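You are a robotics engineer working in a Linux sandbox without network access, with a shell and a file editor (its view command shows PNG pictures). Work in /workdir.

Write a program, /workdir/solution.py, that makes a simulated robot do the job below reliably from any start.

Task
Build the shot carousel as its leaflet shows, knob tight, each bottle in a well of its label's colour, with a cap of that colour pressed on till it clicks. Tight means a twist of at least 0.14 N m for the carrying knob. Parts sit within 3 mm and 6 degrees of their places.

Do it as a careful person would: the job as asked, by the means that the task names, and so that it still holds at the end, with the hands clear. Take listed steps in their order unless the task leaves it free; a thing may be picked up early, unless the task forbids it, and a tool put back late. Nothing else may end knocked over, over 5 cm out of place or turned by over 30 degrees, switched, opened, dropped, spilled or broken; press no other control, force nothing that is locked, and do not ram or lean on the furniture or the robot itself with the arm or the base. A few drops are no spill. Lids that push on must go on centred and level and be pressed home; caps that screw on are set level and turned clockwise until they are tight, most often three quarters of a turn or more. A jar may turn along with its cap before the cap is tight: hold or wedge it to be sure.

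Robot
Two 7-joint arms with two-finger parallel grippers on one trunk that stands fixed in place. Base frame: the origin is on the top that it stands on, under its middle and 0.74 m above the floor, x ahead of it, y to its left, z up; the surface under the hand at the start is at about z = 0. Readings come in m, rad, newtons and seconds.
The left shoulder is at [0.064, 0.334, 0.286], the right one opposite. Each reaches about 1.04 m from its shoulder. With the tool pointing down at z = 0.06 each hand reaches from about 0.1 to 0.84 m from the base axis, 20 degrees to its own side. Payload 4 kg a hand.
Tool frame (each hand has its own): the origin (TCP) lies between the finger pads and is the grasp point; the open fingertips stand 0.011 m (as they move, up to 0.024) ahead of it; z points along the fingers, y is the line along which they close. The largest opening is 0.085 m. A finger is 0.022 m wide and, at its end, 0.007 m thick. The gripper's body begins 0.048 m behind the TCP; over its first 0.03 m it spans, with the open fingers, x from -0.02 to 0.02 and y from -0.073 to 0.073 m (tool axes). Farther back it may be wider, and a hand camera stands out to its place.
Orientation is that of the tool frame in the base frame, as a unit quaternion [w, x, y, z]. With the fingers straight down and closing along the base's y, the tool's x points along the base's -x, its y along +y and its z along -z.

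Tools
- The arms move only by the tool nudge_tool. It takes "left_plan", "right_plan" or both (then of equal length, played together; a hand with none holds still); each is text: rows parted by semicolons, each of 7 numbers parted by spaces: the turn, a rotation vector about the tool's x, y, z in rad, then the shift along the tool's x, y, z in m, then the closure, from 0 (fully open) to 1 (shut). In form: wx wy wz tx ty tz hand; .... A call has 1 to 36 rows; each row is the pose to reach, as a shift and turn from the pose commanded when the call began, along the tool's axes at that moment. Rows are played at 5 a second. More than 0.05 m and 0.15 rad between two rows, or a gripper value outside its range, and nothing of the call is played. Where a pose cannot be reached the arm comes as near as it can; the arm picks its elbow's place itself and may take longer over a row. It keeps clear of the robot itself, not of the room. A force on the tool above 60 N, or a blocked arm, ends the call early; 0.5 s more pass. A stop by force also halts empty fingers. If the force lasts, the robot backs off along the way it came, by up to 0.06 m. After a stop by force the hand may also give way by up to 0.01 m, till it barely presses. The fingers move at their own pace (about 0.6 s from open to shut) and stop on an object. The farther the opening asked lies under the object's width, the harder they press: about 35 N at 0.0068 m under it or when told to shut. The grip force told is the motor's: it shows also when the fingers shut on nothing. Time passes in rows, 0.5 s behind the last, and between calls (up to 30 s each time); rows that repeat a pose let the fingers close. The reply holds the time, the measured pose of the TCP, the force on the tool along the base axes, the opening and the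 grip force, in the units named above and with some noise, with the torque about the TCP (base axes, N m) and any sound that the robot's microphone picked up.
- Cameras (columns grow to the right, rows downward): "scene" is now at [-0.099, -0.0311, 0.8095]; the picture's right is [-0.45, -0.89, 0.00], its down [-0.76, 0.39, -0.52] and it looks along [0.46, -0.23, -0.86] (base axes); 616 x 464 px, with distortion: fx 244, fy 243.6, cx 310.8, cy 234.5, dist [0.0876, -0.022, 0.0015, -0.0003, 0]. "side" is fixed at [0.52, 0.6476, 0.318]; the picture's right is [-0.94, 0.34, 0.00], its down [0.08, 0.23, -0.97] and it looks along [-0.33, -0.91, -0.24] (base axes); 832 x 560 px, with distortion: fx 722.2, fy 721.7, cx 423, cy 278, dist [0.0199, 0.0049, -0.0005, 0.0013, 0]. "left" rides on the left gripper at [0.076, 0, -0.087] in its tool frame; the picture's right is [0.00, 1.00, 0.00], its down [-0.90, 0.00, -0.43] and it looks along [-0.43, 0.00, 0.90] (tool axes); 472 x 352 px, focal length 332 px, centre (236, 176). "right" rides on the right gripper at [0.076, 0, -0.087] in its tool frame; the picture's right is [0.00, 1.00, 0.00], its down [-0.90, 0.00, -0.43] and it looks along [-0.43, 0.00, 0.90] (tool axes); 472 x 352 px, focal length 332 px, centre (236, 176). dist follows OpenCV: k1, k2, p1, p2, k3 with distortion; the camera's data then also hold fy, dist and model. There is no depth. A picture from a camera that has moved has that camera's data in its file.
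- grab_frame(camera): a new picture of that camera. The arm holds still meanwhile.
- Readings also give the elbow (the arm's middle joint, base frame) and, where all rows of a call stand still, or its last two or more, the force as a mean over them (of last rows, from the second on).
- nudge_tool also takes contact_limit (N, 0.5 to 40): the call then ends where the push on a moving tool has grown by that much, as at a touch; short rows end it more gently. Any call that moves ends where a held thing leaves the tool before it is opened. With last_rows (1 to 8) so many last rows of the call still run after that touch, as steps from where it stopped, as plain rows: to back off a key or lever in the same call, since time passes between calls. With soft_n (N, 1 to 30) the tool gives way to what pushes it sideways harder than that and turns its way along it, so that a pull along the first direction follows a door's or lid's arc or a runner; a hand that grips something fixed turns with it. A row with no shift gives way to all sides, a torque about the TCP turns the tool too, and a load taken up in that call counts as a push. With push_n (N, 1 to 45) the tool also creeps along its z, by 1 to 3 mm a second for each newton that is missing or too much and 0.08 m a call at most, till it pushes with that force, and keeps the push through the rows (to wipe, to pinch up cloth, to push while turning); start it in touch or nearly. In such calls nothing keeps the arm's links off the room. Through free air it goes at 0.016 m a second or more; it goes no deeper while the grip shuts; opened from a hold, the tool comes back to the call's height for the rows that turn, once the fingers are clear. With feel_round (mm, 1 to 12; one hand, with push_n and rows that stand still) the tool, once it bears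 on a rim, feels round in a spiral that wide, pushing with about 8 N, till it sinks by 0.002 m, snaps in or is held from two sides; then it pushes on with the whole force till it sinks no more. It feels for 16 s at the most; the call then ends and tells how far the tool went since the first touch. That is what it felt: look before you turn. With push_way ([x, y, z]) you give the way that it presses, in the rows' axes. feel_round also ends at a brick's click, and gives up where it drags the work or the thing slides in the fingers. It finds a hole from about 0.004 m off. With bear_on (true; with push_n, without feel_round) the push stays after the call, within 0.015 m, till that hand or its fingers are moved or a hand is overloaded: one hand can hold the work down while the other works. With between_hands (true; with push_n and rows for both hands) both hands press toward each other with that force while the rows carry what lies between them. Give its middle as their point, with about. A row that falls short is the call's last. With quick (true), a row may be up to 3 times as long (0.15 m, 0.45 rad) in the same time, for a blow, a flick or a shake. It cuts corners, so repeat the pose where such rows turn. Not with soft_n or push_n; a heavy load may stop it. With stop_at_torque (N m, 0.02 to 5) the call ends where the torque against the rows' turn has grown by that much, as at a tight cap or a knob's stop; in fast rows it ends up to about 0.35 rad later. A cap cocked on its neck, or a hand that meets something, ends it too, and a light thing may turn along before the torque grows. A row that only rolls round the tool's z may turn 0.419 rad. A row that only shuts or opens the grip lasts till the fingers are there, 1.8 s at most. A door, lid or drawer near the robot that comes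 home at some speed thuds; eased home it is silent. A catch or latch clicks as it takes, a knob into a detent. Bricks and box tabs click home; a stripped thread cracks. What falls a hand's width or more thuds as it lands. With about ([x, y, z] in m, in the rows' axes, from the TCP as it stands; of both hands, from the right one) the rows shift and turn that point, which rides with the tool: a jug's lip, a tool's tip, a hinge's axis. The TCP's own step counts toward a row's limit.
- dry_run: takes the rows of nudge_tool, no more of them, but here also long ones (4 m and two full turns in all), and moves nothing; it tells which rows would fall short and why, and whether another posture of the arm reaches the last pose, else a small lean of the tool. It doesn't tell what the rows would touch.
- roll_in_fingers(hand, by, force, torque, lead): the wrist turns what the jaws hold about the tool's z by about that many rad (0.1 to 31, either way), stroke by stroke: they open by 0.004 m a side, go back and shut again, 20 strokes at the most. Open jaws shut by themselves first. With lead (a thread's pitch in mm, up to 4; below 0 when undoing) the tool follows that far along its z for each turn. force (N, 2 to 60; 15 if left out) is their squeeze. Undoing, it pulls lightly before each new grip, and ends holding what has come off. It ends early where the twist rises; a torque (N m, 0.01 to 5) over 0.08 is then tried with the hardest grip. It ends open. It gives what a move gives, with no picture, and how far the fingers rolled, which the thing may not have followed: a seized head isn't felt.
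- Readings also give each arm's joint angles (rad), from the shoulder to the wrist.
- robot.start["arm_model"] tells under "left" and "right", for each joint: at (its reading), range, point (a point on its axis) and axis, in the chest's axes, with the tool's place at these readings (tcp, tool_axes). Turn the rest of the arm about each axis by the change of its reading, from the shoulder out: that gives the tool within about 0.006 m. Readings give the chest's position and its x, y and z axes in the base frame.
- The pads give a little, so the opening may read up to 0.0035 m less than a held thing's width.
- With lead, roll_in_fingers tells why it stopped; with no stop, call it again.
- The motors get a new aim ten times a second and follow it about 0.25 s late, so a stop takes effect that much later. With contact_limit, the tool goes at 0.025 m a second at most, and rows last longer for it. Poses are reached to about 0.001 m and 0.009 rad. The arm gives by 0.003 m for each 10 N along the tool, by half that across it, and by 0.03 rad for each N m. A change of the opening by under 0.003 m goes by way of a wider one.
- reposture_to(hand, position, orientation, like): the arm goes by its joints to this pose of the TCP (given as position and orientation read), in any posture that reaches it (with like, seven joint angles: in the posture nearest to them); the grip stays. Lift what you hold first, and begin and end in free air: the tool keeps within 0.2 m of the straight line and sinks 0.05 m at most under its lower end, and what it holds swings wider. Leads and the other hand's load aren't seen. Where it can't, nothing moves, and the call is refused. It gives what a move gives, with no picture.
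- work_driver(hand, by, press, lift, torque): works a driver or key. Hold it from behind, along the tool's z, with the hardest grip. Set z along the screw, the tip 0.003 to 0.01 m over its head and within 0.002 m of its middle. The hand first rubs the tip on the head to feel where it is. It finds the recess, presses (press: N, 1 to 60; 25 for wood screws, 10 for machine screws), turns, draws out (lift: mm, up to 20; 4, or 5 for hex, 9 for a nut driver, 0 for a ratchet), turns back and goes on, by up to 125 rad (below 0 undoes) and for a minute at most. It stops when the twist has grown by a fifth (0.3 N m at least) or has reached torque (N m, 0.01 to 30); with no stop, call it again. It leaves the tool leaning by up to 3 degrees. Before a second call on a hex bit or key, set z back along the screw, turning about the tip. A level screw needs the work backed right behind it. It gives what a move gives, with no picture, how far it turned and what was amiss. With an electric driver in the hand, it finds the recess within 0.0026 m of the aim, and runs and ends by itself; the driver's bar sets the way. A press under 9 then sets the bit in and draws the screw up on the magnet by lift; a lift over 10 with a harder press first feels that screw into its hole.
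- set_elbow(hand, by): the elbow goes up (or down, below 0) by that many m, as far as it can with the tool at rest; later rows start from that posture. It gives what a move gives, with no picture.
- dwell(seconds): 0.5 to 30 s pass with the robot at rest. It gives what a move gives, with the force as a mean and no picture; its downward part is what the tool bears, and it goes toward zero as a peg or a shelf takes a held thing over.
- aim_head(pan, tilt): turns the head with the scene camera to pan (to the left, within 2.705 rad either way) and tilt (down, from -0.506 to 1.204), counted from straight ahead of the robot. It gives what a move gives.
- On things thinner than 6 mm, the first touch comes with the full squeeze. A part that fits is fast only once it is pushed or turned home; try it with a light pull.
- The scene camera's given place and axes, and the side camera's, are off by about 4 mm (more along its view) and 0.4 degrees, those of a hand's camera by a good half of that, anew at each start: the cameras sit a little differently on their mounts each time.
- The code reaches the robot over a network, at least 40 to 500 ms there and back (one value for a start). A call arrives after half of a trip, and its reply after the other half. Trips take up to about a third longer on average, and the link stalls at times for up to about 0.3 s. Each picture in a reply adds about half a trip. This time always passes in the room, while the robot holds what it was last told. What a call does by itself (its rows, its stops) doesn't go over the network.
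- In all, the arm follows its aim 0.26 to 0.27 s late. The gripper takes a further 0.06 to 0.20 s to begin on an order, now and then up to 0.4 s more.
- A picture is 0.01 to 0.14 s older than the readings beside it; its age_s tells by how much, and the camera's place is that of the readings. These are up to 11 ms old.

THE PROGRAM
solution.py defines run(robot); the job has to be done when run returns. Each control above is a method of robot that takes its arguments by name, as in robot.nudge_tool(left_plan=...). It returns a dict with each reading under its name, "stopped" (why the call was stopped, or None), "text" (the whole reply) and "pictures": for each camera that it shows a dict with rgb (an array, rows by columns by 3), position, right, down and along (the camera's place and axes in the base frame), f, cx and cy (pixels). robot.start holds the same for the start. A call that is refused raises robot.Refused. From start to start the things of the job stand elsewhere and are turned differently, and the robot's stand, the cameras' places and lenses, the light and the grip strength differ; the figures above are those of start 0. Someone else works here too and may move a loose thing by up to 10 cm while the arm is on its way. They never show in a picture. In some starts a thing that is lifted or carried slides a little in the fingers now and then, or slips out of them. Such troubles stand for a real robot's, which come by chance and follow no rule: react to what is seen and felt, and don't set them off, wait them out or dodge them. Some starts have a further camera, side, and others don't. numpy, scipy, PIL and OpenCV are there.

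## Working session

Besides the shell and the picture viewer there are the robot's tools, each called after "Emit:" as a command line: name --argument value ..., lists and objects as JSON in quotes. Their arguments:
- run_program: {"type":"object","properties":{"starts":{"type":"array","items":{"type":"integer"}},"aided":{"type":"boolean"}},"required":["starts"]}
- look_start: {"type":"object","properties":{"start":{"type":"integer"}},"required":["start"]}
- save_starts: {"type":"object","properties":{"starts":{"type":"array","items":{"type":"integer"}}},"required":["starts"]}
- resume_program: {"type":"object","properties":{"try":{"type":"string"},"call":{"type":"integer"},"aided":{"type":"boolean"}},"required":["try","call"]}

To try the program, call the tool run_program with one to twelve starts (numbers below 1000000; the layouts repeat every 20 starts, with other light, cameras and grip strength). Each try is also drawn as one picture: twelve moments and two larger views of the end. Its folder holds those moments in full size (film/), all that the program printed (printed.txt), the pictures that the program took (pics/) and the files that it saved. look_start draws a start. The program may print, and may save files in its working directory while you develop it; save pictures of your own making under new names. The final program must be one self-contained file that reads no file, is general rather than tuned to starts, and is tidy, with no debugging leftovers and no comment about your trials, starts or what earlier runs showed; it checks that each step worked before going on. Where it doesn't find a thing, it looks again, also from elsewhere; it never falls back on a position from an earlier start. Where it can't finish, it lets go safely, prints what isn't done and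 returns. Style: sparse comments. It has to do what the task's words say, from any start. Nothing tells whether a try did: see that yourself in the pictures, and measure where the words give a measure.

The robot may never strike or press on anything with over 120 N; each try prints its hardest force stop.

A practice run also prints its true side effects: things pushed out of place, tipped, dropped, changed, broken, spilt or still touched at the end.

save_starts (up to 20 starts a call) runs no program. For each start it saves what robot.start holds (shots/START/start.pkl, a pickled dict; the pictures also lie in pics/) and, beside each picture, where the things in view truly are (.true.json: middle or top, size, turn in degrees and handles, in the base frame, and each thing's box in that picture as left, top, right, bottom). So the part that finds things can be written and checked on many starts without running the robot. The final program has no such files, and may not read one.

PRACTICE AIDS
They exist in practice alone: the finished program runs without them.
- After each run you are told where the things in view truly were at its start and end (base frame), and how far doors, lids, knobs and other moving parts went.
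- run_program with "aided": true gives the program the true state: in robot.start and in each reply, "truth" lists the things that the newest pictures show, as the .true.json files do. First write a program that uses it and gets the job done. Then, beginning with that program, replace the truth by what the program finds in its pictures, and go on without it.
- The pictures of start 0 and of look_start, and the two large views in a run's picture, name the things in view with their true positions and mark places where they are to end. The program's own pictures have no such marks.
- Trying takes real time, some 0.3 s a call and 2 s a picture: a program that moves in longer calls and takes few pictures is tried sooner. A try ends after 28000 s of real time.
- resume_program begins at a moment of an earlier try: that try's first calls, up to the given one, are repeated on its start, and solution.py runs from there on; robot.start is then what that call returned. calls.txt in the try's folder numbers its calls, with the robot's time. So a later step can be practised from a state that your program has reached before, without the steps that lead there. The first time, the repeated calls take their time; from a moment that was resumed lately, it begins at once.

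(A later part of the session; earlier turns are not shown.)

```bash
cd /workdir && cat src/f_moves.py src/g_world.py src/h_look.py
```

```text
def passable(gaps):
    """Whether a way is clear, but for the tight spots that it leaves or ends in."""
    at_ends = np.minimum(np.maximum.accumulate(gaps), np.maximum.accumulate(gaps[::-1])[::-1])
    return gaps[-1] > -0.02 and (gaps > np.minimum(at_ends, 0) - 3 * MM).all()


class Mover:
    """Takes the hands from place to place, one at work and the other parked high."""

    def __init__(self, robot):
        self.robot = robot
        self.arms = Arms(robot)
        self.space = Space(robot.start)
        self.parking = {hand: Pose(at_height(self.space.shoulder[hand] + 0.315 * heading(azimuth), 0.44), azimuth + np.pi, 0.0)
                        for hand, azimuth in zip(HANDS, (0.7, 0.1))}

    def other_arm(self, hand, parked=True):
        other = HANDS[hand == "left"]
        pose = self.parking[other] if parked else self.arms.pose(other)
        _, (elbow,), (wrist,), _ = self.space.posture(other, [pose])
        if not parked:
            elbow = self.arms.reading[other + "_elbow"]
        return np.vstack([sphere_chain(self.space.shoulder[other] + 0.08 * UP, elbow, 6, 0.065),
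                          sphere_chain(elbow, wrist, 5, 0.06), sphere_chain(wrist, pose.p + 0.05 * UP, 5, 0.09)])

    def routes(self, hand, goal, heights):
        """Ways that rise, go across and sink: direct ones first, then detours."""
        here, shoulder = self.arms.pose(hand), self.space.shoulder[hand]
        outwards = [bearing(point - shoulder) for point in ((here.p + goal.p) / 2, np.array([0.33, 0, 0]))]
        for azimuth, z in product([None, *outwards], heights):
            detour = [] if azimuth is None else [Pose(at_height(shoulder + 0.38 * heading(azimuth), z), azimuth + np.pi, 0.0)]
            stops = [here] * int(z > here.p[2] + MM) + [here.raised_to(z), *detour, goal.raised_to(z)]
            stops += [goal] * int(z > goal.p[2] + MM)
            yield [self.space.sweep(hand, *pair) for pair in zip(stops, stops[1:])]

    def keeps_posture(self, hand, path):
        """Whether the elbow stays foreseeable on the path, and ends about upright and not leaning to a near wall."""
        joints, elbows = self.space.chain[hand].track(self.arms.joints(hand), path)
        upright, to_wall = self.space.posture(hand, path[-1:])[1][0], self.space.room.distance
        off_singular = np.hypot(np.sin(joints[:, 1]), np.maximum(np.cos(joints[:, 2]), 0)).min()
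        return off_singular > 0.55 and norm(elbows[-1] - upright) < 0.15 and to_wall(elbows[-1]) > min(to_wall(upright) - 0.01, 0.13)

    def find_route(self, hand, goal, setting, floor, choosy):
        lowest = max(floor, min(self.arms.pose(hand).p[2], goal.p[2]))
        for legs in self.routes(hand, goal, lowest + np.array([0, 0.025, 0.05, 0.08, 0.11, 0.15, 0.2, 0.27])):
            path = list(chain(*legs))
            if all(passable(self.space.clearance(hand, path, *setting, joints)) for joints in (None, self.arms.joints(hand))):
                if choosy and not self.keeps_posture(hand, path):
                    return None
                if self.arms.would_reach(hand, legs):
                    return legs
        return None

    def straighten(self, hand, goal, setting):
        """Stands the elbow upright again, going by the joints to a pose high on the way to the goal."""
        for legs in self.routes(hand, goal, (0.26, 0.35, 0.44)):
            poses = [q for q in chain(*legs) if q.p[2] > 0.255][::-3]
            postures, _, _, ok = self.space.posture(hand, poses)
            for i in np.flatnonzero(ok):
                gaps = self.space.swing_clearance(hand, self.arms.joints(hand), postures[i], *setting) - 0.008
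                if gaps[-1] > 0 and passable(gaps) and self.arms.reposture(hand, poses[i], postures[i]):
                    return

    def travel(self, hand, goal, things, load=np.zeros((0, 4)), floor=0.14):
        """Goes by the lowest route that is well clear of the things; level legs keep the TCP above floor."""
        spheres = np.vstack([hand_spheres(self.arms.width(hand)), load])
        setting = spheres, np.add(things, [0, 0, 0.012, 0, 0.008]), self.other_arm(hand, parked=False)
        legs = self.find_route(hand, goal, setting, floor, choosy=True)
        if not legs:
            self.straighten(hand, goal, setting)
            legs = self.find_route(hand, goal, setting, floor, choosy=False)
        if not legs:
            return False
        stopped = self.arms.follow(hand, legs)
        if not stopped and 0.004 < norm(self.arms.frame(hand)[0] - goal.p) < 0.03:
            stopped = self.arms.move(hand, goal)
        if stopped or norm(self.arms.frame(hand)[0] - goal.p) > 0.008:
            raise Trouble(f"the {hand} hand was stopped on its way")
        return True

    def park(self, hand, things):
        goal = self.parking[hand]
        if norm(self.arms.pose(hand).p - goal.p) > 0.01:
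            if not self.travel(hand, goal, things, floor=0.22):
                raise Trouble(f"the {hand} hand finds no way to its parking place")
            if abs(self.arms.joints(hand)[2]) > 0.3:
                self.arms.reposture(hand, goal, self.space.posture(hand, [goal])[0][0])


# ---------------------------------------------------------------- what stands where

class World:
    """The carousel so far, and the loose parts, each with its votes: above zero it is attested, else in doubt."""

    def __init__(self, space):
        self.space = space
        self.loose = {}
        self.built = []
        self.mounts = {hand: np.zeros(6) for hand in HANDS}

    def parts(self, but=None):
        return [part for part in [*self.built, *self.loose] if part is not but and self.loose.get(part, 1) > 0]

    def doubts(self):
        return [part for part, votes in self.loose.items() if votes <= 0]

    def cylinders(self, but=None):
        return np.reshape([c for part in [*self.built, *self.loose] if part is not but for c in part.cylinders()], (-1, 5))

    def has_room(self, part):
        return all(part.gap_to(other) > 0 for other in [*self.built, *self.loose])

    def is_possible(self, part):
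        """Whether the part is on the table, and not inside a far larger or a better attested one."""
        def rank(thing):
            return thing.kind in (FOOT, TURNTABLE), thing in self.built, self.loose.get(thing, 0)

        return (self.space.room.distance(part.spot) > -0.01 and part.spot[0] > -0.02
                and all(part.gap_to(other) > -0.008 for other in self.parts() if rank(other) > rank(part)))

    def neighbours(self, part, reach):
        """The loose parts that come within reach of this one's middle, the nearest first."""
        gaps = {other: cylinder_distance(part.spot, other.cylinders()) for other in self.parts(but=part) if other in self.loose}
        return sorted((other for other in gaps if gaps[other] < reach), key=gaps.get)

    def mounted(self, kind):
        return [part for part in self.built if part.kind is kind]

    def unmounted(self, kind):
        return kind.count - len(self.mounted(kind))

    def mount(self, part):
        self.loose.pop(part, None)
        self.built.append(part)
        for other in self.built:
            if other.kind in (FOOT, *STACK):
                other.p = at_height(self.base().p, other.p[2])

    def base(self):
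        """The part by which the carousel is followed."""
        return (self.mounted(TURNTABLE) or self.built)[0]

    def places(self, kind):
        """The free places on the carousel for a part of this kind."""
        if kind in STACK:
            return [Part(kind, at_height(self.base().p, STACK[kind]))]
        colour = next(colour for colour in BOTTLE if kind in (BOTTLE[colour], CAP[colour]))
        if kind is CAP[colour]:
            points = [bottle.point(CAP_SEAT) for bottle in self.mounted(BOTTLE[colour])]
        else:
            points = [p for table in self.mounted(TURNTABLE) for p in table.wells(WELL_FLOOR)[np.array(WELL_COLOURS) == colour]]
        return [Part(kind, p) for p in points if all(norm(p - part.p) > 0.02 for part in self.mounted(kind))]

    def found(self, kind):
        """The loose parts of a kind, the best attested first."""
        parts = [part for part, votes in self.loose.items() if part.kind is kind and votes > 0]
        return sorted(parts, key=self.loose.get, reverse=True)[:self.unmounted(kind)]

    def missing(self, kind, held=()):
        return self.unmounted(kind) > len(self.found(kind)) + sum(part.kind is kind for part in held)

    def update(self, view, held=()):
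        """Takes in a picture. Returns whether it showed the carousel."""
        carousel_seen = bool(self.built) and self.follow_carousel(view, held)
        for part, votes in self.loose.items():
            others = [*self.parts(but=part), *held]
            sight = in_sight(view, part, others)
            if sight > 0.6 and (votes > 0 or self.is_possible(part)) and (match := recognise(view, part, others, 0.007)):
                part.p, part.axes = match.p, match.axes
                self.loose[part] = max(votes, 0) + 1
            elif sight > 0.9 and self.space.has_view(view.eye, part.spot):
                self.loose[part] = min(votes, 1) - 1
        for kind in KINDS:
            if self.unmounted(kind):
                self.discover(view, kind, held)
        for kind in KINDS:
            if self.built and kind.topples and self.missing(kind, held):
                self.discover_fallen(view, kind, held)
        self.loose = {part: votes for part, votes in self.loose.items()
                      if (self.is_possible(part) if votes > 0 else votes > -2 and self.missing(part.kind, held))}
        return carousel_seen

    def is_worth_a_fit(self, view, part, others):
        return (self.is_possible(part) and in_sight(view, part, others) > 0.6
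                and (part.kind is TURNTABLE or not wrong_colours(view, part, others)))

    def discover(self, view, kind, held):
        for xy in find_rims(view, *kind.rim):
            part, others = Part(kind, at_height(xy, 0.0)), [*self.parts(), *held]
            if self.is_worth_a_fit(view, part, others) and (part := recognise(view, part, others, 0.003)):
                self.loose[part] = 1

    def discover_fallen(self, view, kind, held):
        others = [*self.parts(), *held]
        seeds = (seed for seed in find_fallen(view, kind) if self.is_worth_a_fit(view, seed, others))
        part = best_match(view, islice(seeds, 12), others, 0.006)
        if part and not any(other.kind is kind and other.stance == part.stance and norm(other.p - part.p) < 0.003 for other in self.loose):
            self.loose[part] = 0

    def follow_carousel(self, view, held=()):
        base = self.base()
        radius, height = base.kind.rim
        others = [*self.parts(but=base), *held]
        match = in_sight(view, base, held) > 0.3 and recognise(view, base, others, 0.006)
        if not match:
            for xy in find_rims(view, radius, base.p[2] + height)[:2]:
                seed = Part(base.kind, at_height(xy, base.p[2]), base.axes)
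                match = match or (in_sight(view, seed, held) > 0.6 and recognise(view, seed, held, 0.004))
        if match:
            swing = match.axes @ base.axes.T
            for part, moved in [(part, part.moved(match.p - swing @ base.p, swing)) for part in self.built]:
                part.p, part.axes = moved.p, moved.axes
        return bool(match)

    def check_place(self, view, place):
        """Counts a part as mounted if the picture shows it in this place."""
        reach = 0.01 if place.kind in STACK else 0.005
        part = in_sight(view, place, self.parts()) > 0.3 and recognise(view, place, self.parts(), reach)
        if part:
            self.mount(part)
        return bool(part)


class Looker(Mover):
    """Keeps the world up to date with the hands' cameras."""

    ANYTHING = [(0, 0, 2, 0, 0.18)]

    def __init__(self, robot):
        super().__init__(robot)
        self.world = World(self.space)
        self.hand = "right"

    def hands(self):
        return sorted(HANDS, key=lambda hand: hand != self.hand)

    def change_to(self, hand):
        if hand != self.hand:
            self.park(self.hand, self.world.cylinders())
            self.hand = hand

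    def picture(self):
        hand = self.hand
        self.arms.call("dwell", seconds=0.5)
        picture = self.robot.grab_frame(camera=hand)["pictures"][hand]
        return HandView(picture, hand, self.arms.frame(hand), self.arms.width(hand), self.world.mounts[hand])

    def view_of(self, target, distance, hands=None, facing=None):
        """Brings an empty hand's camera over the target, if possible facing that way."""
        things = self.ANYTHING if distance > 0.35 else np.vstack([self.world.cylinders(), (0, 0, 2, 0, 0.09)])
        poses = []
        for pitch, yaw in product((0.1, -0.2, 0.4), YAWS):
            axes = tool_axes(yaw, pitch)
            eye = target - distance * axes @ CAMERA_AIM
            if self.space.has_view(eye, target):
                poses.append(Pose(eye - axes @ CAMERA_AT, yaw, pitch))
        for hand in (hands or self.hands()) if poses else ():
            here = self.arms.pose(hand)
            gaps = self.space.clearance(hand, poses, hand_spheres(OPEN), things, self.other_arm(hand))
            costs = [self.space.effort(hand, here, q) + 30 * q.pitch if facing is None
                     else abs(wrap(q.yaw - facing)) + 3 * abs(q.pitch) for q in poses]
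            for i in [i for i in np.argsort(costs) if gaps[i] > 0.01][:3]:
                self.change_to(hand)
                if self.travel(hand, poses[i], things):
                    if self.arms.width(hand) < 0.08:
                        self.arms.grip(hand, OPEN)
                    return self.picture()
        return None

    def survey(self, facing=None):
        """Yields pictures from all over the table."""
        for row, y in enumerate(self.space.room.right + np.array([0.72, 0.44, 0.17])):
            for x in (0.14, 0.33, 0.52)[::1 if row % 2 else -1]:
                if view := self.view_of(np.array([x, y, 0.02]), 0.42, HANDS if y > 0.05 else HANDS[::-1], facing):
                    self.world.update(view)
                    yield view

    def measure_room(self):
        pan, tilt = self.robot.start["head pan, tilt"]
        views = []
        for aside in (0, -0.4, 0.4):
            if aside:
                for hand in HANDS:
                    self.arms.call("set_elbow", hand=hand, by=0.2)
                self.arms.call("aim_head", pan=pan + aside, tilt=tilt)
            views.append(View(self.robot.grab_frame(camera="scene")["pictures"]["scene"]))
            self.space.room = find_room(views)
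            if self.space.room:
                break
        else:
            raise Impasse("the table's edges were not found")
        for hand in HANDS:
            self.park(hand, self.ANYTHING)
        views.append(View(self.robot.grab_frame(camera="scene")["pictures"]["scene"]))
        self.space.room = find_room(views) or self.space.room

    def take_stock(self):
        """Finds the parts, then the cameras' true places from close looks at them from several sides."""
        world = self.world
        views = list(self.survey())
        more = chain(self.survey(np.pi), self.survey(0.0))
        while any(map(world.missing, KINDS)) and (view := next(more, None)):
            views.append(view)
        if world.missing(FOOT) or world.missing(TURNTABLE):
            raise Impasse("the foot or the turntable was not found")
        self.space.room.left = world.found(TURNTABLE)[0].p[1] + TURNTABLE.radius + 0.03
        parts = [part for kind in KINDS for part in world.found(kind)]
        for hand in self.hands():
            handy = self.space.shoulder[hand] * [1, 0.3, 0] + [0.3, 0, 0]
            spot = at_height(min(parts, key=lambda part: norm(part.p - handy)).p, 0.05)
            away = bearing(spot - self.space.shoulder[hand])
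            views += filter(None, [self.view_of(spot, 0.25, [hand], away + roll) for roll in (1.1, np.pi, TAU - 1.1)])
        world.mounts, shifts = find_mounts(views, parts)
        for part, shift in zip(parts, shifts):
            part.p = part.p + shift
        world.mount(parts[0])

    def find_carousel(self):
        """Looks where the carousel stands, and whether a part that is missed has come to sit in its place."""
        world = self.world
        if not world.built:
            return
        for view in chain([self.view_of(at_height(world.base().p, 0.05), 0.38)], self.survey(), self.survey(np.pi)):
            for place in world.places(TURNTABLE) if view and world.mounted(RING) and world.missing(TURNTABLE) else ():
                world.check_place(view, place)
            if view and world.update(view):
                break
        else:
            raise Impasse("the carousel was not found")
        kind = next(filter(world.unmounted, LEAFLET_ORDER))
        for place in world.places(kind):
            if kind not in CAP.values() and world.missing(kind):
                world.check_place(view, place)

    def clear_doubts(self):
        """Looks again, from another side, wherever a part was missed or only glimpsed."""
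        world = self.world
        for _ in range(6):
            for part in world.doubts()[-1:]:
                votes = world.loose[part]
                roll = self.space.roll(self.hand, self.arms.pose(self.hand))
                if view := self.view_of(part.middle, 0.36, facing=self.arms.pose(self.hand).yaw - 1.2 * np.sign(roll)):
                    world.update(view)
                if world.loose.get(part) == votes:
                    world.loose[part] -= 1

    def search(self, kind):
        """Looks all over the table for a loose part of this kind."""
        for _ in chain(self.survey(), self.survey(np.pi), self.survey(0.0)):
            self.clear_doubts()
            if self.world.found(kind):
                return
        raise Impasse(f"no loose {kind.name} was found")
```

```bash
cd /workdir && cat src/i_plan.py
```

```text
# ---------------------------------------------------------------- choosing grips

Grip = namedtuple("Grip", "cost hand part pose lift")
PITCHES = (0.0, -0.2, 0.2, -0.4, 0.4, -0.6, 0.6, -0.8, 0.8)
RIGHTING_PITCHES = (-0.8, 0.8, 0.6, -1.0, -0.6)
STAND_OFF = 0.09


def grip_pose(part, yaw, pitch):
    """Holds a lying part across its axis, a standing one with the pads' lowest corner at its grip height."""
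    tip, lean = tip_reach(part.grip_width), np.clip(pitch / 0.5, -1, 1)
    if part.stance == LYING:
        yaw += wrap(2 * (bearing(part.axes[:, 2]) - yaw)) / 2
        return Pose(part.point(part.kind.side_height) - tool_axes(yaw, pitch) @ [0.003 * lean, 0, tip - 0.008], yaw, pitch)
    ahead, lowest = (0.007 * lean, part.kind.grip_height) if part.stance == UPRIGHT else (0, 0.003)
    on_axis = tool_axes(yaw, pitch) @ [ahead, 0, tip - 0.004]
    height = part.spot[2] + lowest + tip * np.cos(pitch) + PAD_HALF * abs(np.sin(pitch))
    return Pose(at_height(part.p - on_axis, height), yaw, pitch)


def in_tool_frame(part, p, axes):
    held = part.moved(-p @ axes, axes.T)
    return held.flipped() if part.kind in REVERSIBLE and held.axes[2, 2] > 0 else held


def rest_pose(held, spot, yaw=0.0):
    """The tool pose that puts the held part on the spot, as near to upright as the wrist allows."""
    upright = np.arctan2(-held.axes[0, 2], -held.axes[2, 2])
    pitch = next(pitch for pitch in upright - np.sign(upright) * np.arange(3) * TAU / 4 if abs(pitch) < 1.1)
    return Pose(spot - held.moved(0, tool_axes(yaw, pitch)).spot, yaw, pitch)


def carried(held, pose):
    return held.moved(pose.p, pose.axes)


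def rights(grip):
    """Whether the grip lets its part be set down nearer to upright than it is."""
    held = in_tool_frame(grip.part, grip.pose.p, grip.pose.axes)
    return carried(held, rest_pose(held, UP)).stance > grip.part.stance


def backed_off(pose, by=STAND_OFF):
    return pose.shifted(-by * pose.axes[:, 2])


def rising(pose, drift):
    """Straight up or, with drift, also away from whatever made the hand lean."""
    return at_height(-drift * pose.axes[:, 2], 1.0)


def hover_height(place):
    """How high a part's underside is held while its place is looked at."""
    if place.spot[2] < 0.01:
        return 0.11
    return 0.135 if place.kind in BOTTLE.values() else 0.185


class Planner(Looker):
    """Chooses hand, grip and, where a part has to change either, a spot to set it down."""

    def __init__(self, robot):
        super().__init__(robot)
        self.failed = []

    def failures_at(self, pose):
        return sum(norm(pose.p - bad.p) < 0.02 and abs(wrap(pose.yaw - bad.yaw)) < 0.6 for bad in self.failed)

    def roomy(self, hand, part, poses, opening, drift=0.0):
        """Grips in those poses that leave room to come to the part and to lift it, the best first."""
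        spheres, other_arm = hand_spheres(opening), self.other_arm(hand)
        things = self.world.cylinders(but=part)
        if part.kind in STACK and part.spot[2] > 0.01:
            things, poses = [], [q.raised_to(OVER_SPINDLE) for q in poses]
        lift = hover_height(part) - part.spot[2]
        top = max(lift, 0.195 - part.spot[2])
        gaps = np.full(len(poses), 0.015)
        laden = np.vstack([spheres, in_tool_frame(part, poses[0].p, poses[0].axes).spheres()])
        for back, up in [(back, 0) for back in (0, 0.02, 0.05, STAND_OFF)] + [(0, up) for up in (0.015, 0.04, 0.075, lift, top)]:
            way = [backed_off(q, back).shifted(up * rising(q, drift)) for q in poses]
            gaps = np.minimum(gaps, self.space.clearance(hand, way, laden if drift * up else spheres, things, other_arm))
            poses, gaps = [q for q, gap in zip(poses, gaps) if gap > 0], gaps[gaps > 0]
            if not poses:
                return []
        here = self.arms.pose(hand)
        grips = [Grip(self.space.effort(hand, here, q) - 4000 * gap + 30 * self.failures_at(q), hand, part, q, lift * rising(q, drift))
                 for q, gap in zip(poses, gaps)]
        return sorted(grips, key=lambda grip: grip.cost)

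    def grips(self, hand, parts, pitch, slack=PICK_SLACK, drift=0.0):
        grips = []
        for part in parts:
            yaws = bearing(part.axes[:, 2]) + np.array([0, np.pi]) if part.stance == LYING else YAWS
            grips += self.roomy(hand, part, [grip_pose(part, yaw, pitch) for yaw in yaws], part.grip_width + slack, drift)
        return sorted(grips, key=lambda grip: grip.cost)

    def ways_in(self, kind):
        """Each hand and pitch with which a part of this kind can be put on the carousel."""
        for pitch, hand in product(PITCHES[:1 if kind is KNOB else 5], self.hands()):
            if self.grips(hand, self.world.places(kind), pitch, RELEASE_SLACK):
                yield hand, pitch

    def plan_direct(self, parts):
        for hand, pitch in self.ways_in(parts[0].kind):
            if grips := self.grips(hand, [part for part in parts if part.stance == UPRIGHT], pitch):
                return grips[0]
        return None

    def free_spots(self, part):
        """Spots on the table for the part, the roomy and near ones first."""
        room = self.space.room
        points = level_grid(np.arange(0.1, room.back, 0.02), np.arange(room.right, room.left, 0.02), 0.0).reshape(-1, 3)
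        carousel = (*self.world.built[0].p[:2], TURNTABLE.radius + 0.02 * (part.kind is not TURNTABLE), 0, 1)
        things = np.vstack([self.world.cylinders(but=part), self.space.stands, carousel]) * [1, 1, 1, 0, 1]
        gaps = np.minimum(cylinder_distance(points, things), room.distance(points)) - part.footprint
        spots = []
        for i in np.argsort(0.1 * norm(points - part.spot) - np.minimum(gaps, 0.07)):
            if gaps[i] > 0.008 and all(norm(points[i] - spot) > 0.04 for spot in spots):
                spots.append(points[i])
        return spots

    def is_handy(self, part, ways_in):
        """Whether the part could be taken up there for its next step."""
        if part.stance == UPRIGHT:
            return not ways_in or any(self.grips(hand, [part], pitch) for hand, pitch in ways_in)
        return any(any(map(rights, self.grips(hand, [part], pitch))) for hand, pitch in product(self.hands(), RIGHTING_PITCHES[:2]))

    def releases(self, hand, held, origin, spots, choosy):
        """Spots and yaws at which the held part can be set down; if choosy, only handy ones."""
        ways_in = list(islice(self.ways_in(held.kind), 2))
        for spot in spots:
            poses = [rest_pose(held, spot, yaw) for yaw in YAWS]
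            grips = self.roomy(hand, carried(held, poses[0]), poses, origin.grip_width + PICK_SLACK)
            for grip in grips:
                landed = carried(held, grip.pose)
                if self.world.has_room(landed) and (not choosy or self.is_handy(landed, ways_in)):
                    yield spot, grip.pose.yaw
                    break
                if landed.stance != LYING:
                    break

    def plan_aside(self, parts):
        """A grip with which one of the parts can be set down more handily, if possible nearer to upright."""
        fallen = [part for part in parts if part.stance != UPRIGHT]
        for righting, choosy in (True, True), (True, False), (False, True):
            for drift, pitch, hand in product((0.0, 0.6, 1.3), RIGHTING_PITCHES if righting else PITCHES, self.hands()):
                grips = self.grips(hand, fallen if righting else parts, pitch, PICK_SLACK, drift)
                if grip := next((grip for grip in grips if rights(grip) == righting), None):
                    held = in_tool_frame(grip.part, grip.pose.p, grip.pose.axes)
                    if any(self.releases(hand, held, grip.part, self.free_spots(grip.part), choosy)):
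                        return grip
        return None
```

```bash
cd /workdir && cat src/j_job.py
```

```text
# ---------------------------------------------------------------- handling

class Handler(Planner):
    """Picks parts up and sets them down. Held is the part in the tool's frame, origin the same where it was taken."""

    def __init__(self, robot):
        super().__init__(robot)
        self.held = self.origin = None

    def held_part(self):
        return self.held.moved(*self.arms.frame(self.hand))

    def hold(self, part):
        self.held = in_tool_frame(part, *self.arms.frame(self.hand))
        self.held.p[1] = 0

    def check_hold(self):
        if self.arms.width(self.hand) < self.origin.grip_width - 3.5 * MM:
            self.arms.grip(self.hand, 0)
        if self.arms.width(self.hand) < 4 * MM:
            fallen, self.held = self.held_part(), None
            self.world.loose[fallen.put_on(at_height(fallen.p, 0.0))] = self.world.loose[self.origin] = 0
            raise Trouble(f"the {fallen.kind.name} has slipped out of the fingers")

    def look_at_held(self):
        """Takes a picture and follows any slide of the part. Returns the picture and whether the hold is still good."""
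        view = self.picture()
        self.check_hold()
        before = self.held_part()
        part, support = find_slide(view, before)
        seen = support > 0.85 * part.kind.least_support
        if seen:
            self.hold(read_label(view, part))
        return view, seen and norm(part.axes[:, 2] - before.axes[:, 2]) < 0.12 and norm(part.middle - before.middle) < 0.4 * part.kind.height

    def carry(self, spot, yaw):
        floor = 0.11 + self.arms.frame(self.hand)[0][2] - self.held_part().spot[2]
        return self.travel(self.hand, rest_pose(self.held, spot, yaw), self.world.cylinders(), self.held.spheres(), floor)

    def approach(self, grip):
        """Brings the open hand before the part and takes a picture."""
        self.change_to(grip.hand)
        self.arms.set_opening(grip.hand, grip.part.grip_width + PICK_SLACK)
        if not self.travel(grip.hand, backed_off(grip.pose), self.world.cylinders()):
            raise Trouble(f"there is no way to the {grip.part.kind.name}")
        return self.picture()

    def reach_round(self, part, pose):
        if self.arms.move(self.hand, pose, step=0.005, contact_limit=5):
            raise Trouble(f"the fingers met something at the {part.kind.name}")

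    def close_on(self, part, pose):
        hand, arms = self.hand, self.arms
        arms.settle(hand, pose, within=MM)
        arms.grip(hand, 0)
        if abs(arms.width(hand) - part.grip_width) > 3.5 * MM:
            arms.grip(hand, part.grip_width + PICK_SLACK)
            raise Trouble(f"the fingers did not close on the {part.kind.name}")

    def pick(self, grip):
        _, hand, part, pose, lift = grip
        world, arms = self.world, self.arms
        self.failed.append(pose)
        votes, stance = world.loose[part], part.axes[:, 2]
        world.update(self.approach(grip))
        seen = world.loose.get(part, 0) > votes
        if seen and part.axes[:, 2] @ stance < 0.9:
            raise Trouble(f"the {part.kind.name} is turned another way than it seemed")
        world.loose[part] = 0
        if not seen:
            raise Trouble(f"the {part.kind.name} is not where it was")
        pose = grip_pose(part, pose.yaw, pose.pitch)
        gaps = self.space.clearance(hand, [backed_off(pose, by) for by in (0, 0.02, 0.05)], hand_spheres(arms.width(hand)),
                                    world.cylinders(but=part), self.other_arm(hand))
        if gaps.min() < -1.5 * MM:
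            raise Trouble(f"something stands too near the {part.kind.name}")
        self.reach_round(part, pose)
        self.close_on(part, pose)
        self.failed.pop()
        del world.loose[part]
        self.hold(part)
        self.origin = part
        arms.move(hand, pose.shifted(lift), step=0.025)
        self.check_hold()

    def lower(self, pose, force):
        self.arms.move(self.hand, pose, step=0.004, contact_limit=force)
        self.check_hold()
        return self.held_part().spot[2]

    def raise_held(self, height):
        if (rise := height - self.held_part().spot[2]) > 0.002:
            self.arms.move(self.hand, self.arms.pose(self.hand).shifted(rise * UP), step=0.02)
        self.check_hold()

    def let_go(self):
        self.arms.grip(self.hand, self.origin.grip_width + RELEASE_SLACK)
        self.held = None
        self.withdraw()

    def withdraw(self):
        self.arms.move(self.hand, backed_off(self.arms.pose(self.hand)), step=0.025)

    def try_spot(self, spot, yaw):
        """Sets the held part down there, if the spot looks and feels free."""
        if not self.carry(spot + 0.11 * UP, yaw):
            return False
        self.world.update(self.look_at_held()[0], [self.held_part()])
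        pose = rest_pose(self.held, spot, yaw)
        landed = carried(self.held, pose)
        if not (self.world.has_room(landed) and self.roomy(self.hand, landed, [pose], self.origin.grip_width + RELEASE_SLACK)):
            return False
        if not any(self.lower(pose.shifted(-0.002 * UP), force) < gap for force, gap in ((3, 0.004), (6, 0.004), (9, 0.014))):
            self.raise_held(0.11)
            return False
        self.world.loose[landed] = 1
        self.let_go()
        self.world.update(self.picture())
        return True

    def set_down(self):
        spots = self.free_spots(self.origin)
        choices = chain(self.releases(self.hand, self.held, self.origin, spots, choosy=True),
                        self.releases(self.hand, self.held, self.origin, [*spots, self.origin.spot], choosy=False))
        if not any(self.try_spot(*choice) for choice in islice(choices, 3)):
            raise Trouble(f"there is no room to set the {self.held.kind.name} down")

    def move_aside(self, parts):
        """Puts one of the parts in a handier place or, if they are hemmed in, a neighbour."""
        near = [other for part in parts for other in self.world.neighbours(part, 0.12)[:3]]
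        grip = next(filter(None, map(self.plan_aside, [parts, *([other] for other in near)])), None)
        if not grip:
            raise Trouble(f"no hand can get at the {parts[0].kind.name}")
        self.pick(grip)
        self.set_down()

    def get_clear(self):
        """Leaves the work and frees the hand."""
        hand = self.hand
        if self.held:
            self.check_hold()
            over_carousel = norm((self.held_part().p - self.world.built[0].p)[:2]) < TURNTABLE.radius + self.held.kind.radius
            self.raise_held(0.185 if over_carousel else 0.11)
            self.set_down()
        elif self.arms.pose(hand).p[2] < 0.11 or cylinder_distance(self.arms.pose(hand).p, self.world.cylinders()) < 0.04:
            self.withdraw()


# ---------------------------------------------------------------- the job

class Builder(Handler):
    def __init__(self, robot):
        super().__init__(robot)
        self.regrips = 0
        self.knob_turned, self.knob_tight = 0.0, False

    def hover(self):
        """Brings the held part over a free place and looks at both. Returns the place and the tool's yaw."""
        kind, world = self.held.kind, self.world
        for _ in range(3):
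            grips = self.grips(self.hand, world.places(kind), rest_pose(self.held, UP).pitch, RELEASE_SLACK)
            grip = next((g for g in grips[:12:4] if self.carry(at_height(g.part.p, hover_height(g.part)), g.pose.yaw)), None)
            if not grip:
                raise Trouble(f"the {kind.name} cannot reach its place as it is held")
            view, well_held = self.look_at_held()
            if self.held.kind is not kind:
                raise Trouble(f"what is held is no {kind.name}")
            if not well_held and self.regrips < 3:
                self.regrips += 1
                raise Trouble(f"the {kind.name} has slid too far in the fingers")
            if kind is not TURNTABLE and not world.update(view, [self.held_part()]):
                raise Trouble("the carousel is not where it was")
            if kind in CAP.values():
                bottle = min(world.built, key=lambda part: norm(part.point(CAP_SEAT) - grip.part.p))
                bottle.p = (recognise(view, bottle, [*world.parts(but=bottle), self.held_part()], 0.003) or bottle).p
            place = min(world.places(kind), key=lambda place: norm(place.p - grip.part.p))
            if norm(place.p - grip.part.p) < 0.008:
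                return place, grip.pose.yaw
        raise Trouble("the carousel does not stand still")

    def clicked(self):
        return any(sound in self.arms.heard for sound in ("snap", "click"))

    def insert(self, place, yaw):
        """Lowers the held part to its place, feeling for the opening where it catches. Returns whether it went in."""
        kind, hand, arms = place.kind, self.hand, self.arms
        mouth = FOOT.height if kind in STACK else place.p[2] + WELL_TOP - WELL_FLOOR
        inside = max((mouth + place.p[2]) / 2, mouth - 0.028)
        high, above, seated = (rest_pose(self.held, at_height(place.p, z), yaw) for z in (hover_height(place) - 0.008, mouth + 0.005, place.p[2]))
        arms.follow(hand, [[arms.pose(hand), high, above]], step=0.02)
        arms.settle(hand, above)
        self.check_hold()
        arms.heard = ""
        for may_feel in (kind is not TURNTABLE and kind not in CAP.values(), False):
            here = arms.pose(hand)
            depth = here.p[2] - max(seated.p[2], OVER_SPINDLE) + 1.5 * MM
            if self.lower(here.shifted(-depth * UP), 4) < inside or (kind in CAP.values() and self.clicked()):
                return True
            if may_feel:
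                arms.press(hand, 8, feel_round=4)
        self.raise_held(hover_height(place))
        return False

    def press_cap(self):
        for force in (15, 30):
            self.arms.press(self.hand, force)
            if self.clicked():
                return
        raise Trouble("the cap did not click")

    def free_turn(self, way):
        """How far the hand can turn on the spot, anticlockwise (1) or clockwise (-1)."""
        hand, pose = self.hand, self.arms.pose(self.hand)
        angles = np.arange(0, max(1.9 - way * self.space.roll(hand, pose), 0.25), 0.1)
        poses = [pose._replace(yaw=pose.yaw + way * angle) for angle in angles]
        gaps = self.space.clearance(hand, poses, hand_spheres(0.05), [], self.other_arm(hand), self.arms.joints(hand))
        return angles[np.minimum.accumulate(gaps) > min(gaps[0], 0.005) - 0.002][-1]

    def start_thread(self):
        spot, yaw = self.held_part().spot, self.arms.pose(self.hand).yaw
        self.knob_turned = self.free_turn(-1)
        poses = [rest_pose(self.held, spot, yaw - angle) for angle in np.linspace(0, self.knob_turned, 12)]
        self.arms.follow(self.hand, [poses], push_n=5)

    def tighten_knob(self):
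        """Runs the knob down in strokes till it is snug, then tightens it while bearing on the foot."""
        arms, (knob,) = self.arms, self.world.mounted(KNOB)
        grip = next((grip for hand in self.hands() for grip in self.grips(hand, [knob], 0.0)), None)
        if not grip or not self.world.update(self.approach(grip)):
            raise Trouble("the knob cannot be reached")
        hand, snug = self.hand, False
        self.reach_round(knob, grip_pose(knob, grip.pose.yaw, 0.0))
        for _ in range(30):
            arms.twist(hand, -self.free_turn(1), 0.4)
            self.close_on(knob, grip_pose(knob, arms.pose(hand).yaw, 0.0))
            stroke, roll, gripped_at = self.free_turn(-1), self.space.roll(hand, arms.pose(hand)), arms.frame(hand)[0]
            if snug:
                arms.press(hand, 7)
                snug = self.knob_tight = arms.twist(hand, min(stroke, 0.65), 0.02, push_n=7, stop_at_torque=KNOB_TORQUE)
            else:
                rate = 0.4 if self.knob_turned + stroke < 0.8 * KNOB_TURN else 0.12
                snug = arms.twist(hand, stroke, rate, push_n=5, stop_at_torque=0.1)
            self.knob_turned += roll - self.space.roll(hand, arms.pose(hand))
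            knob.p = (gripped_at + arms.frame(hand)[0]) / 2
            knob.p[2] = STACK[KNOB] - KNOB_LEAD * min(self.knob_turned, KNOB_TURN) / TAU
            arms.grip(hand, KNOB.grip_width + PICK_SLACK)
            if self.knob_tight:
                break
        self.withdraw()
        if not self.knob_tight or self.knob_turned < 0.6 * KNOB_TURN:
            self.knob_tight = False
            raise Impasse("the knob does not run down its thread")
        self.world.update(self.picture())

    def confirm(self, place):
        """Looks whether the part sits in its place, from other sides if need be."""
        world, view = self.world, self.picture()
        for turned in (2.0, -2.0, None):
            if view and world.check_place(view, place):
                world.update(view)
                return
            view = turned and self.view_of(place.middle, 0.3, facing=self.arms.pose(self.hand).yaw + turned)
        if place.kind not in CAP.values():
            raise Trouble(f"the {place.kind.name} is not seen in its place")
        world.mount(place)

    def add(self, grip):
        kind = grip.part.kind
        self.pick(grip)
        for _ in range(2):
            place, yaw = self.hover()
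            if self.insert(place, yaw):
                break
        else:
            raise Trouble(f"the {kind.name} does not go down to its place")
        if kind in CAP.values():
            self.press_cap()
        if kind is KNOB:
            self.start_thread()
        self.let_go()
        self.confirm(place)

    def step(self):
        """Does the next thing that brings the job on."""
        world = self.world
        if not world.built:
            return self.take_stock()
        self.clear_doubts()
        if world.mounted(KNOB) and not self.knob_tight:
            return self.tighten_knob()
        kind = next(kind for kind in LEAFLET_ORDER if world.unmounted(kind))
        if not world.found(kind):
            return self.search(kind)
        if kind is TURNTABLE:
            in_the_way = [part for part in world.neighbours(world.built[0], kind.radius + 0.008) if part.kind is not kind]
            if in_the_way:
                return self.move_aside(in_the_way[:1])
        if grip := self.plan_direct(world.found(kind)):
            return self.add(grip)
        return self.move_aside(world.found(kind))

    def not_done(self):
        left = [f"{self.world.unmounted(kind)} x {kind.name} not in place" for kind in LEAFLET_ORDER if self.world.unmounted(kind)]
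        return left + ["knob not tight"] * (not self.knob_tight)

    def advance(self):
        """Works until one more item of the job is done."""
        left, upset = self.not_done(), False
        self.regrips = 0
        for _ in range(MOST_STEPS):
            try:
                if upset:
                    self.get_clear()
                    self.find_carousel()
                upset = False
                self.step()
            except Trouble as trouble:
                print(f"Trying again: {trouble}.")
                upset = True
            if not upset and self.not_done() != left:
                return
        raise Impasse("the same step keeps failing")

    def finish(self):
        for step in (self.get_clear, self.get_clear, lambda: self.park(self.hand, self.world.cylinders())):
            try:
                step()
            except (Trouble, self.robot.Refused) as trouble:
                print(f"While getting clear: {trouble}.")


def run(robot):
    builder = Builder(robot)
    try:
        builder.measure_room()
        while builder.not_done():
            builder.advance()
    except (Trouble, Impasse, robot.Refused) as trouble:
        print(f"Stopping: {trouble}.")
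    if builder.space.room:
        builder.finish()
    left = builder.not_done()
    print(f"Not done: {'; '.join(left)}." if left else "The carousel is built.")
```

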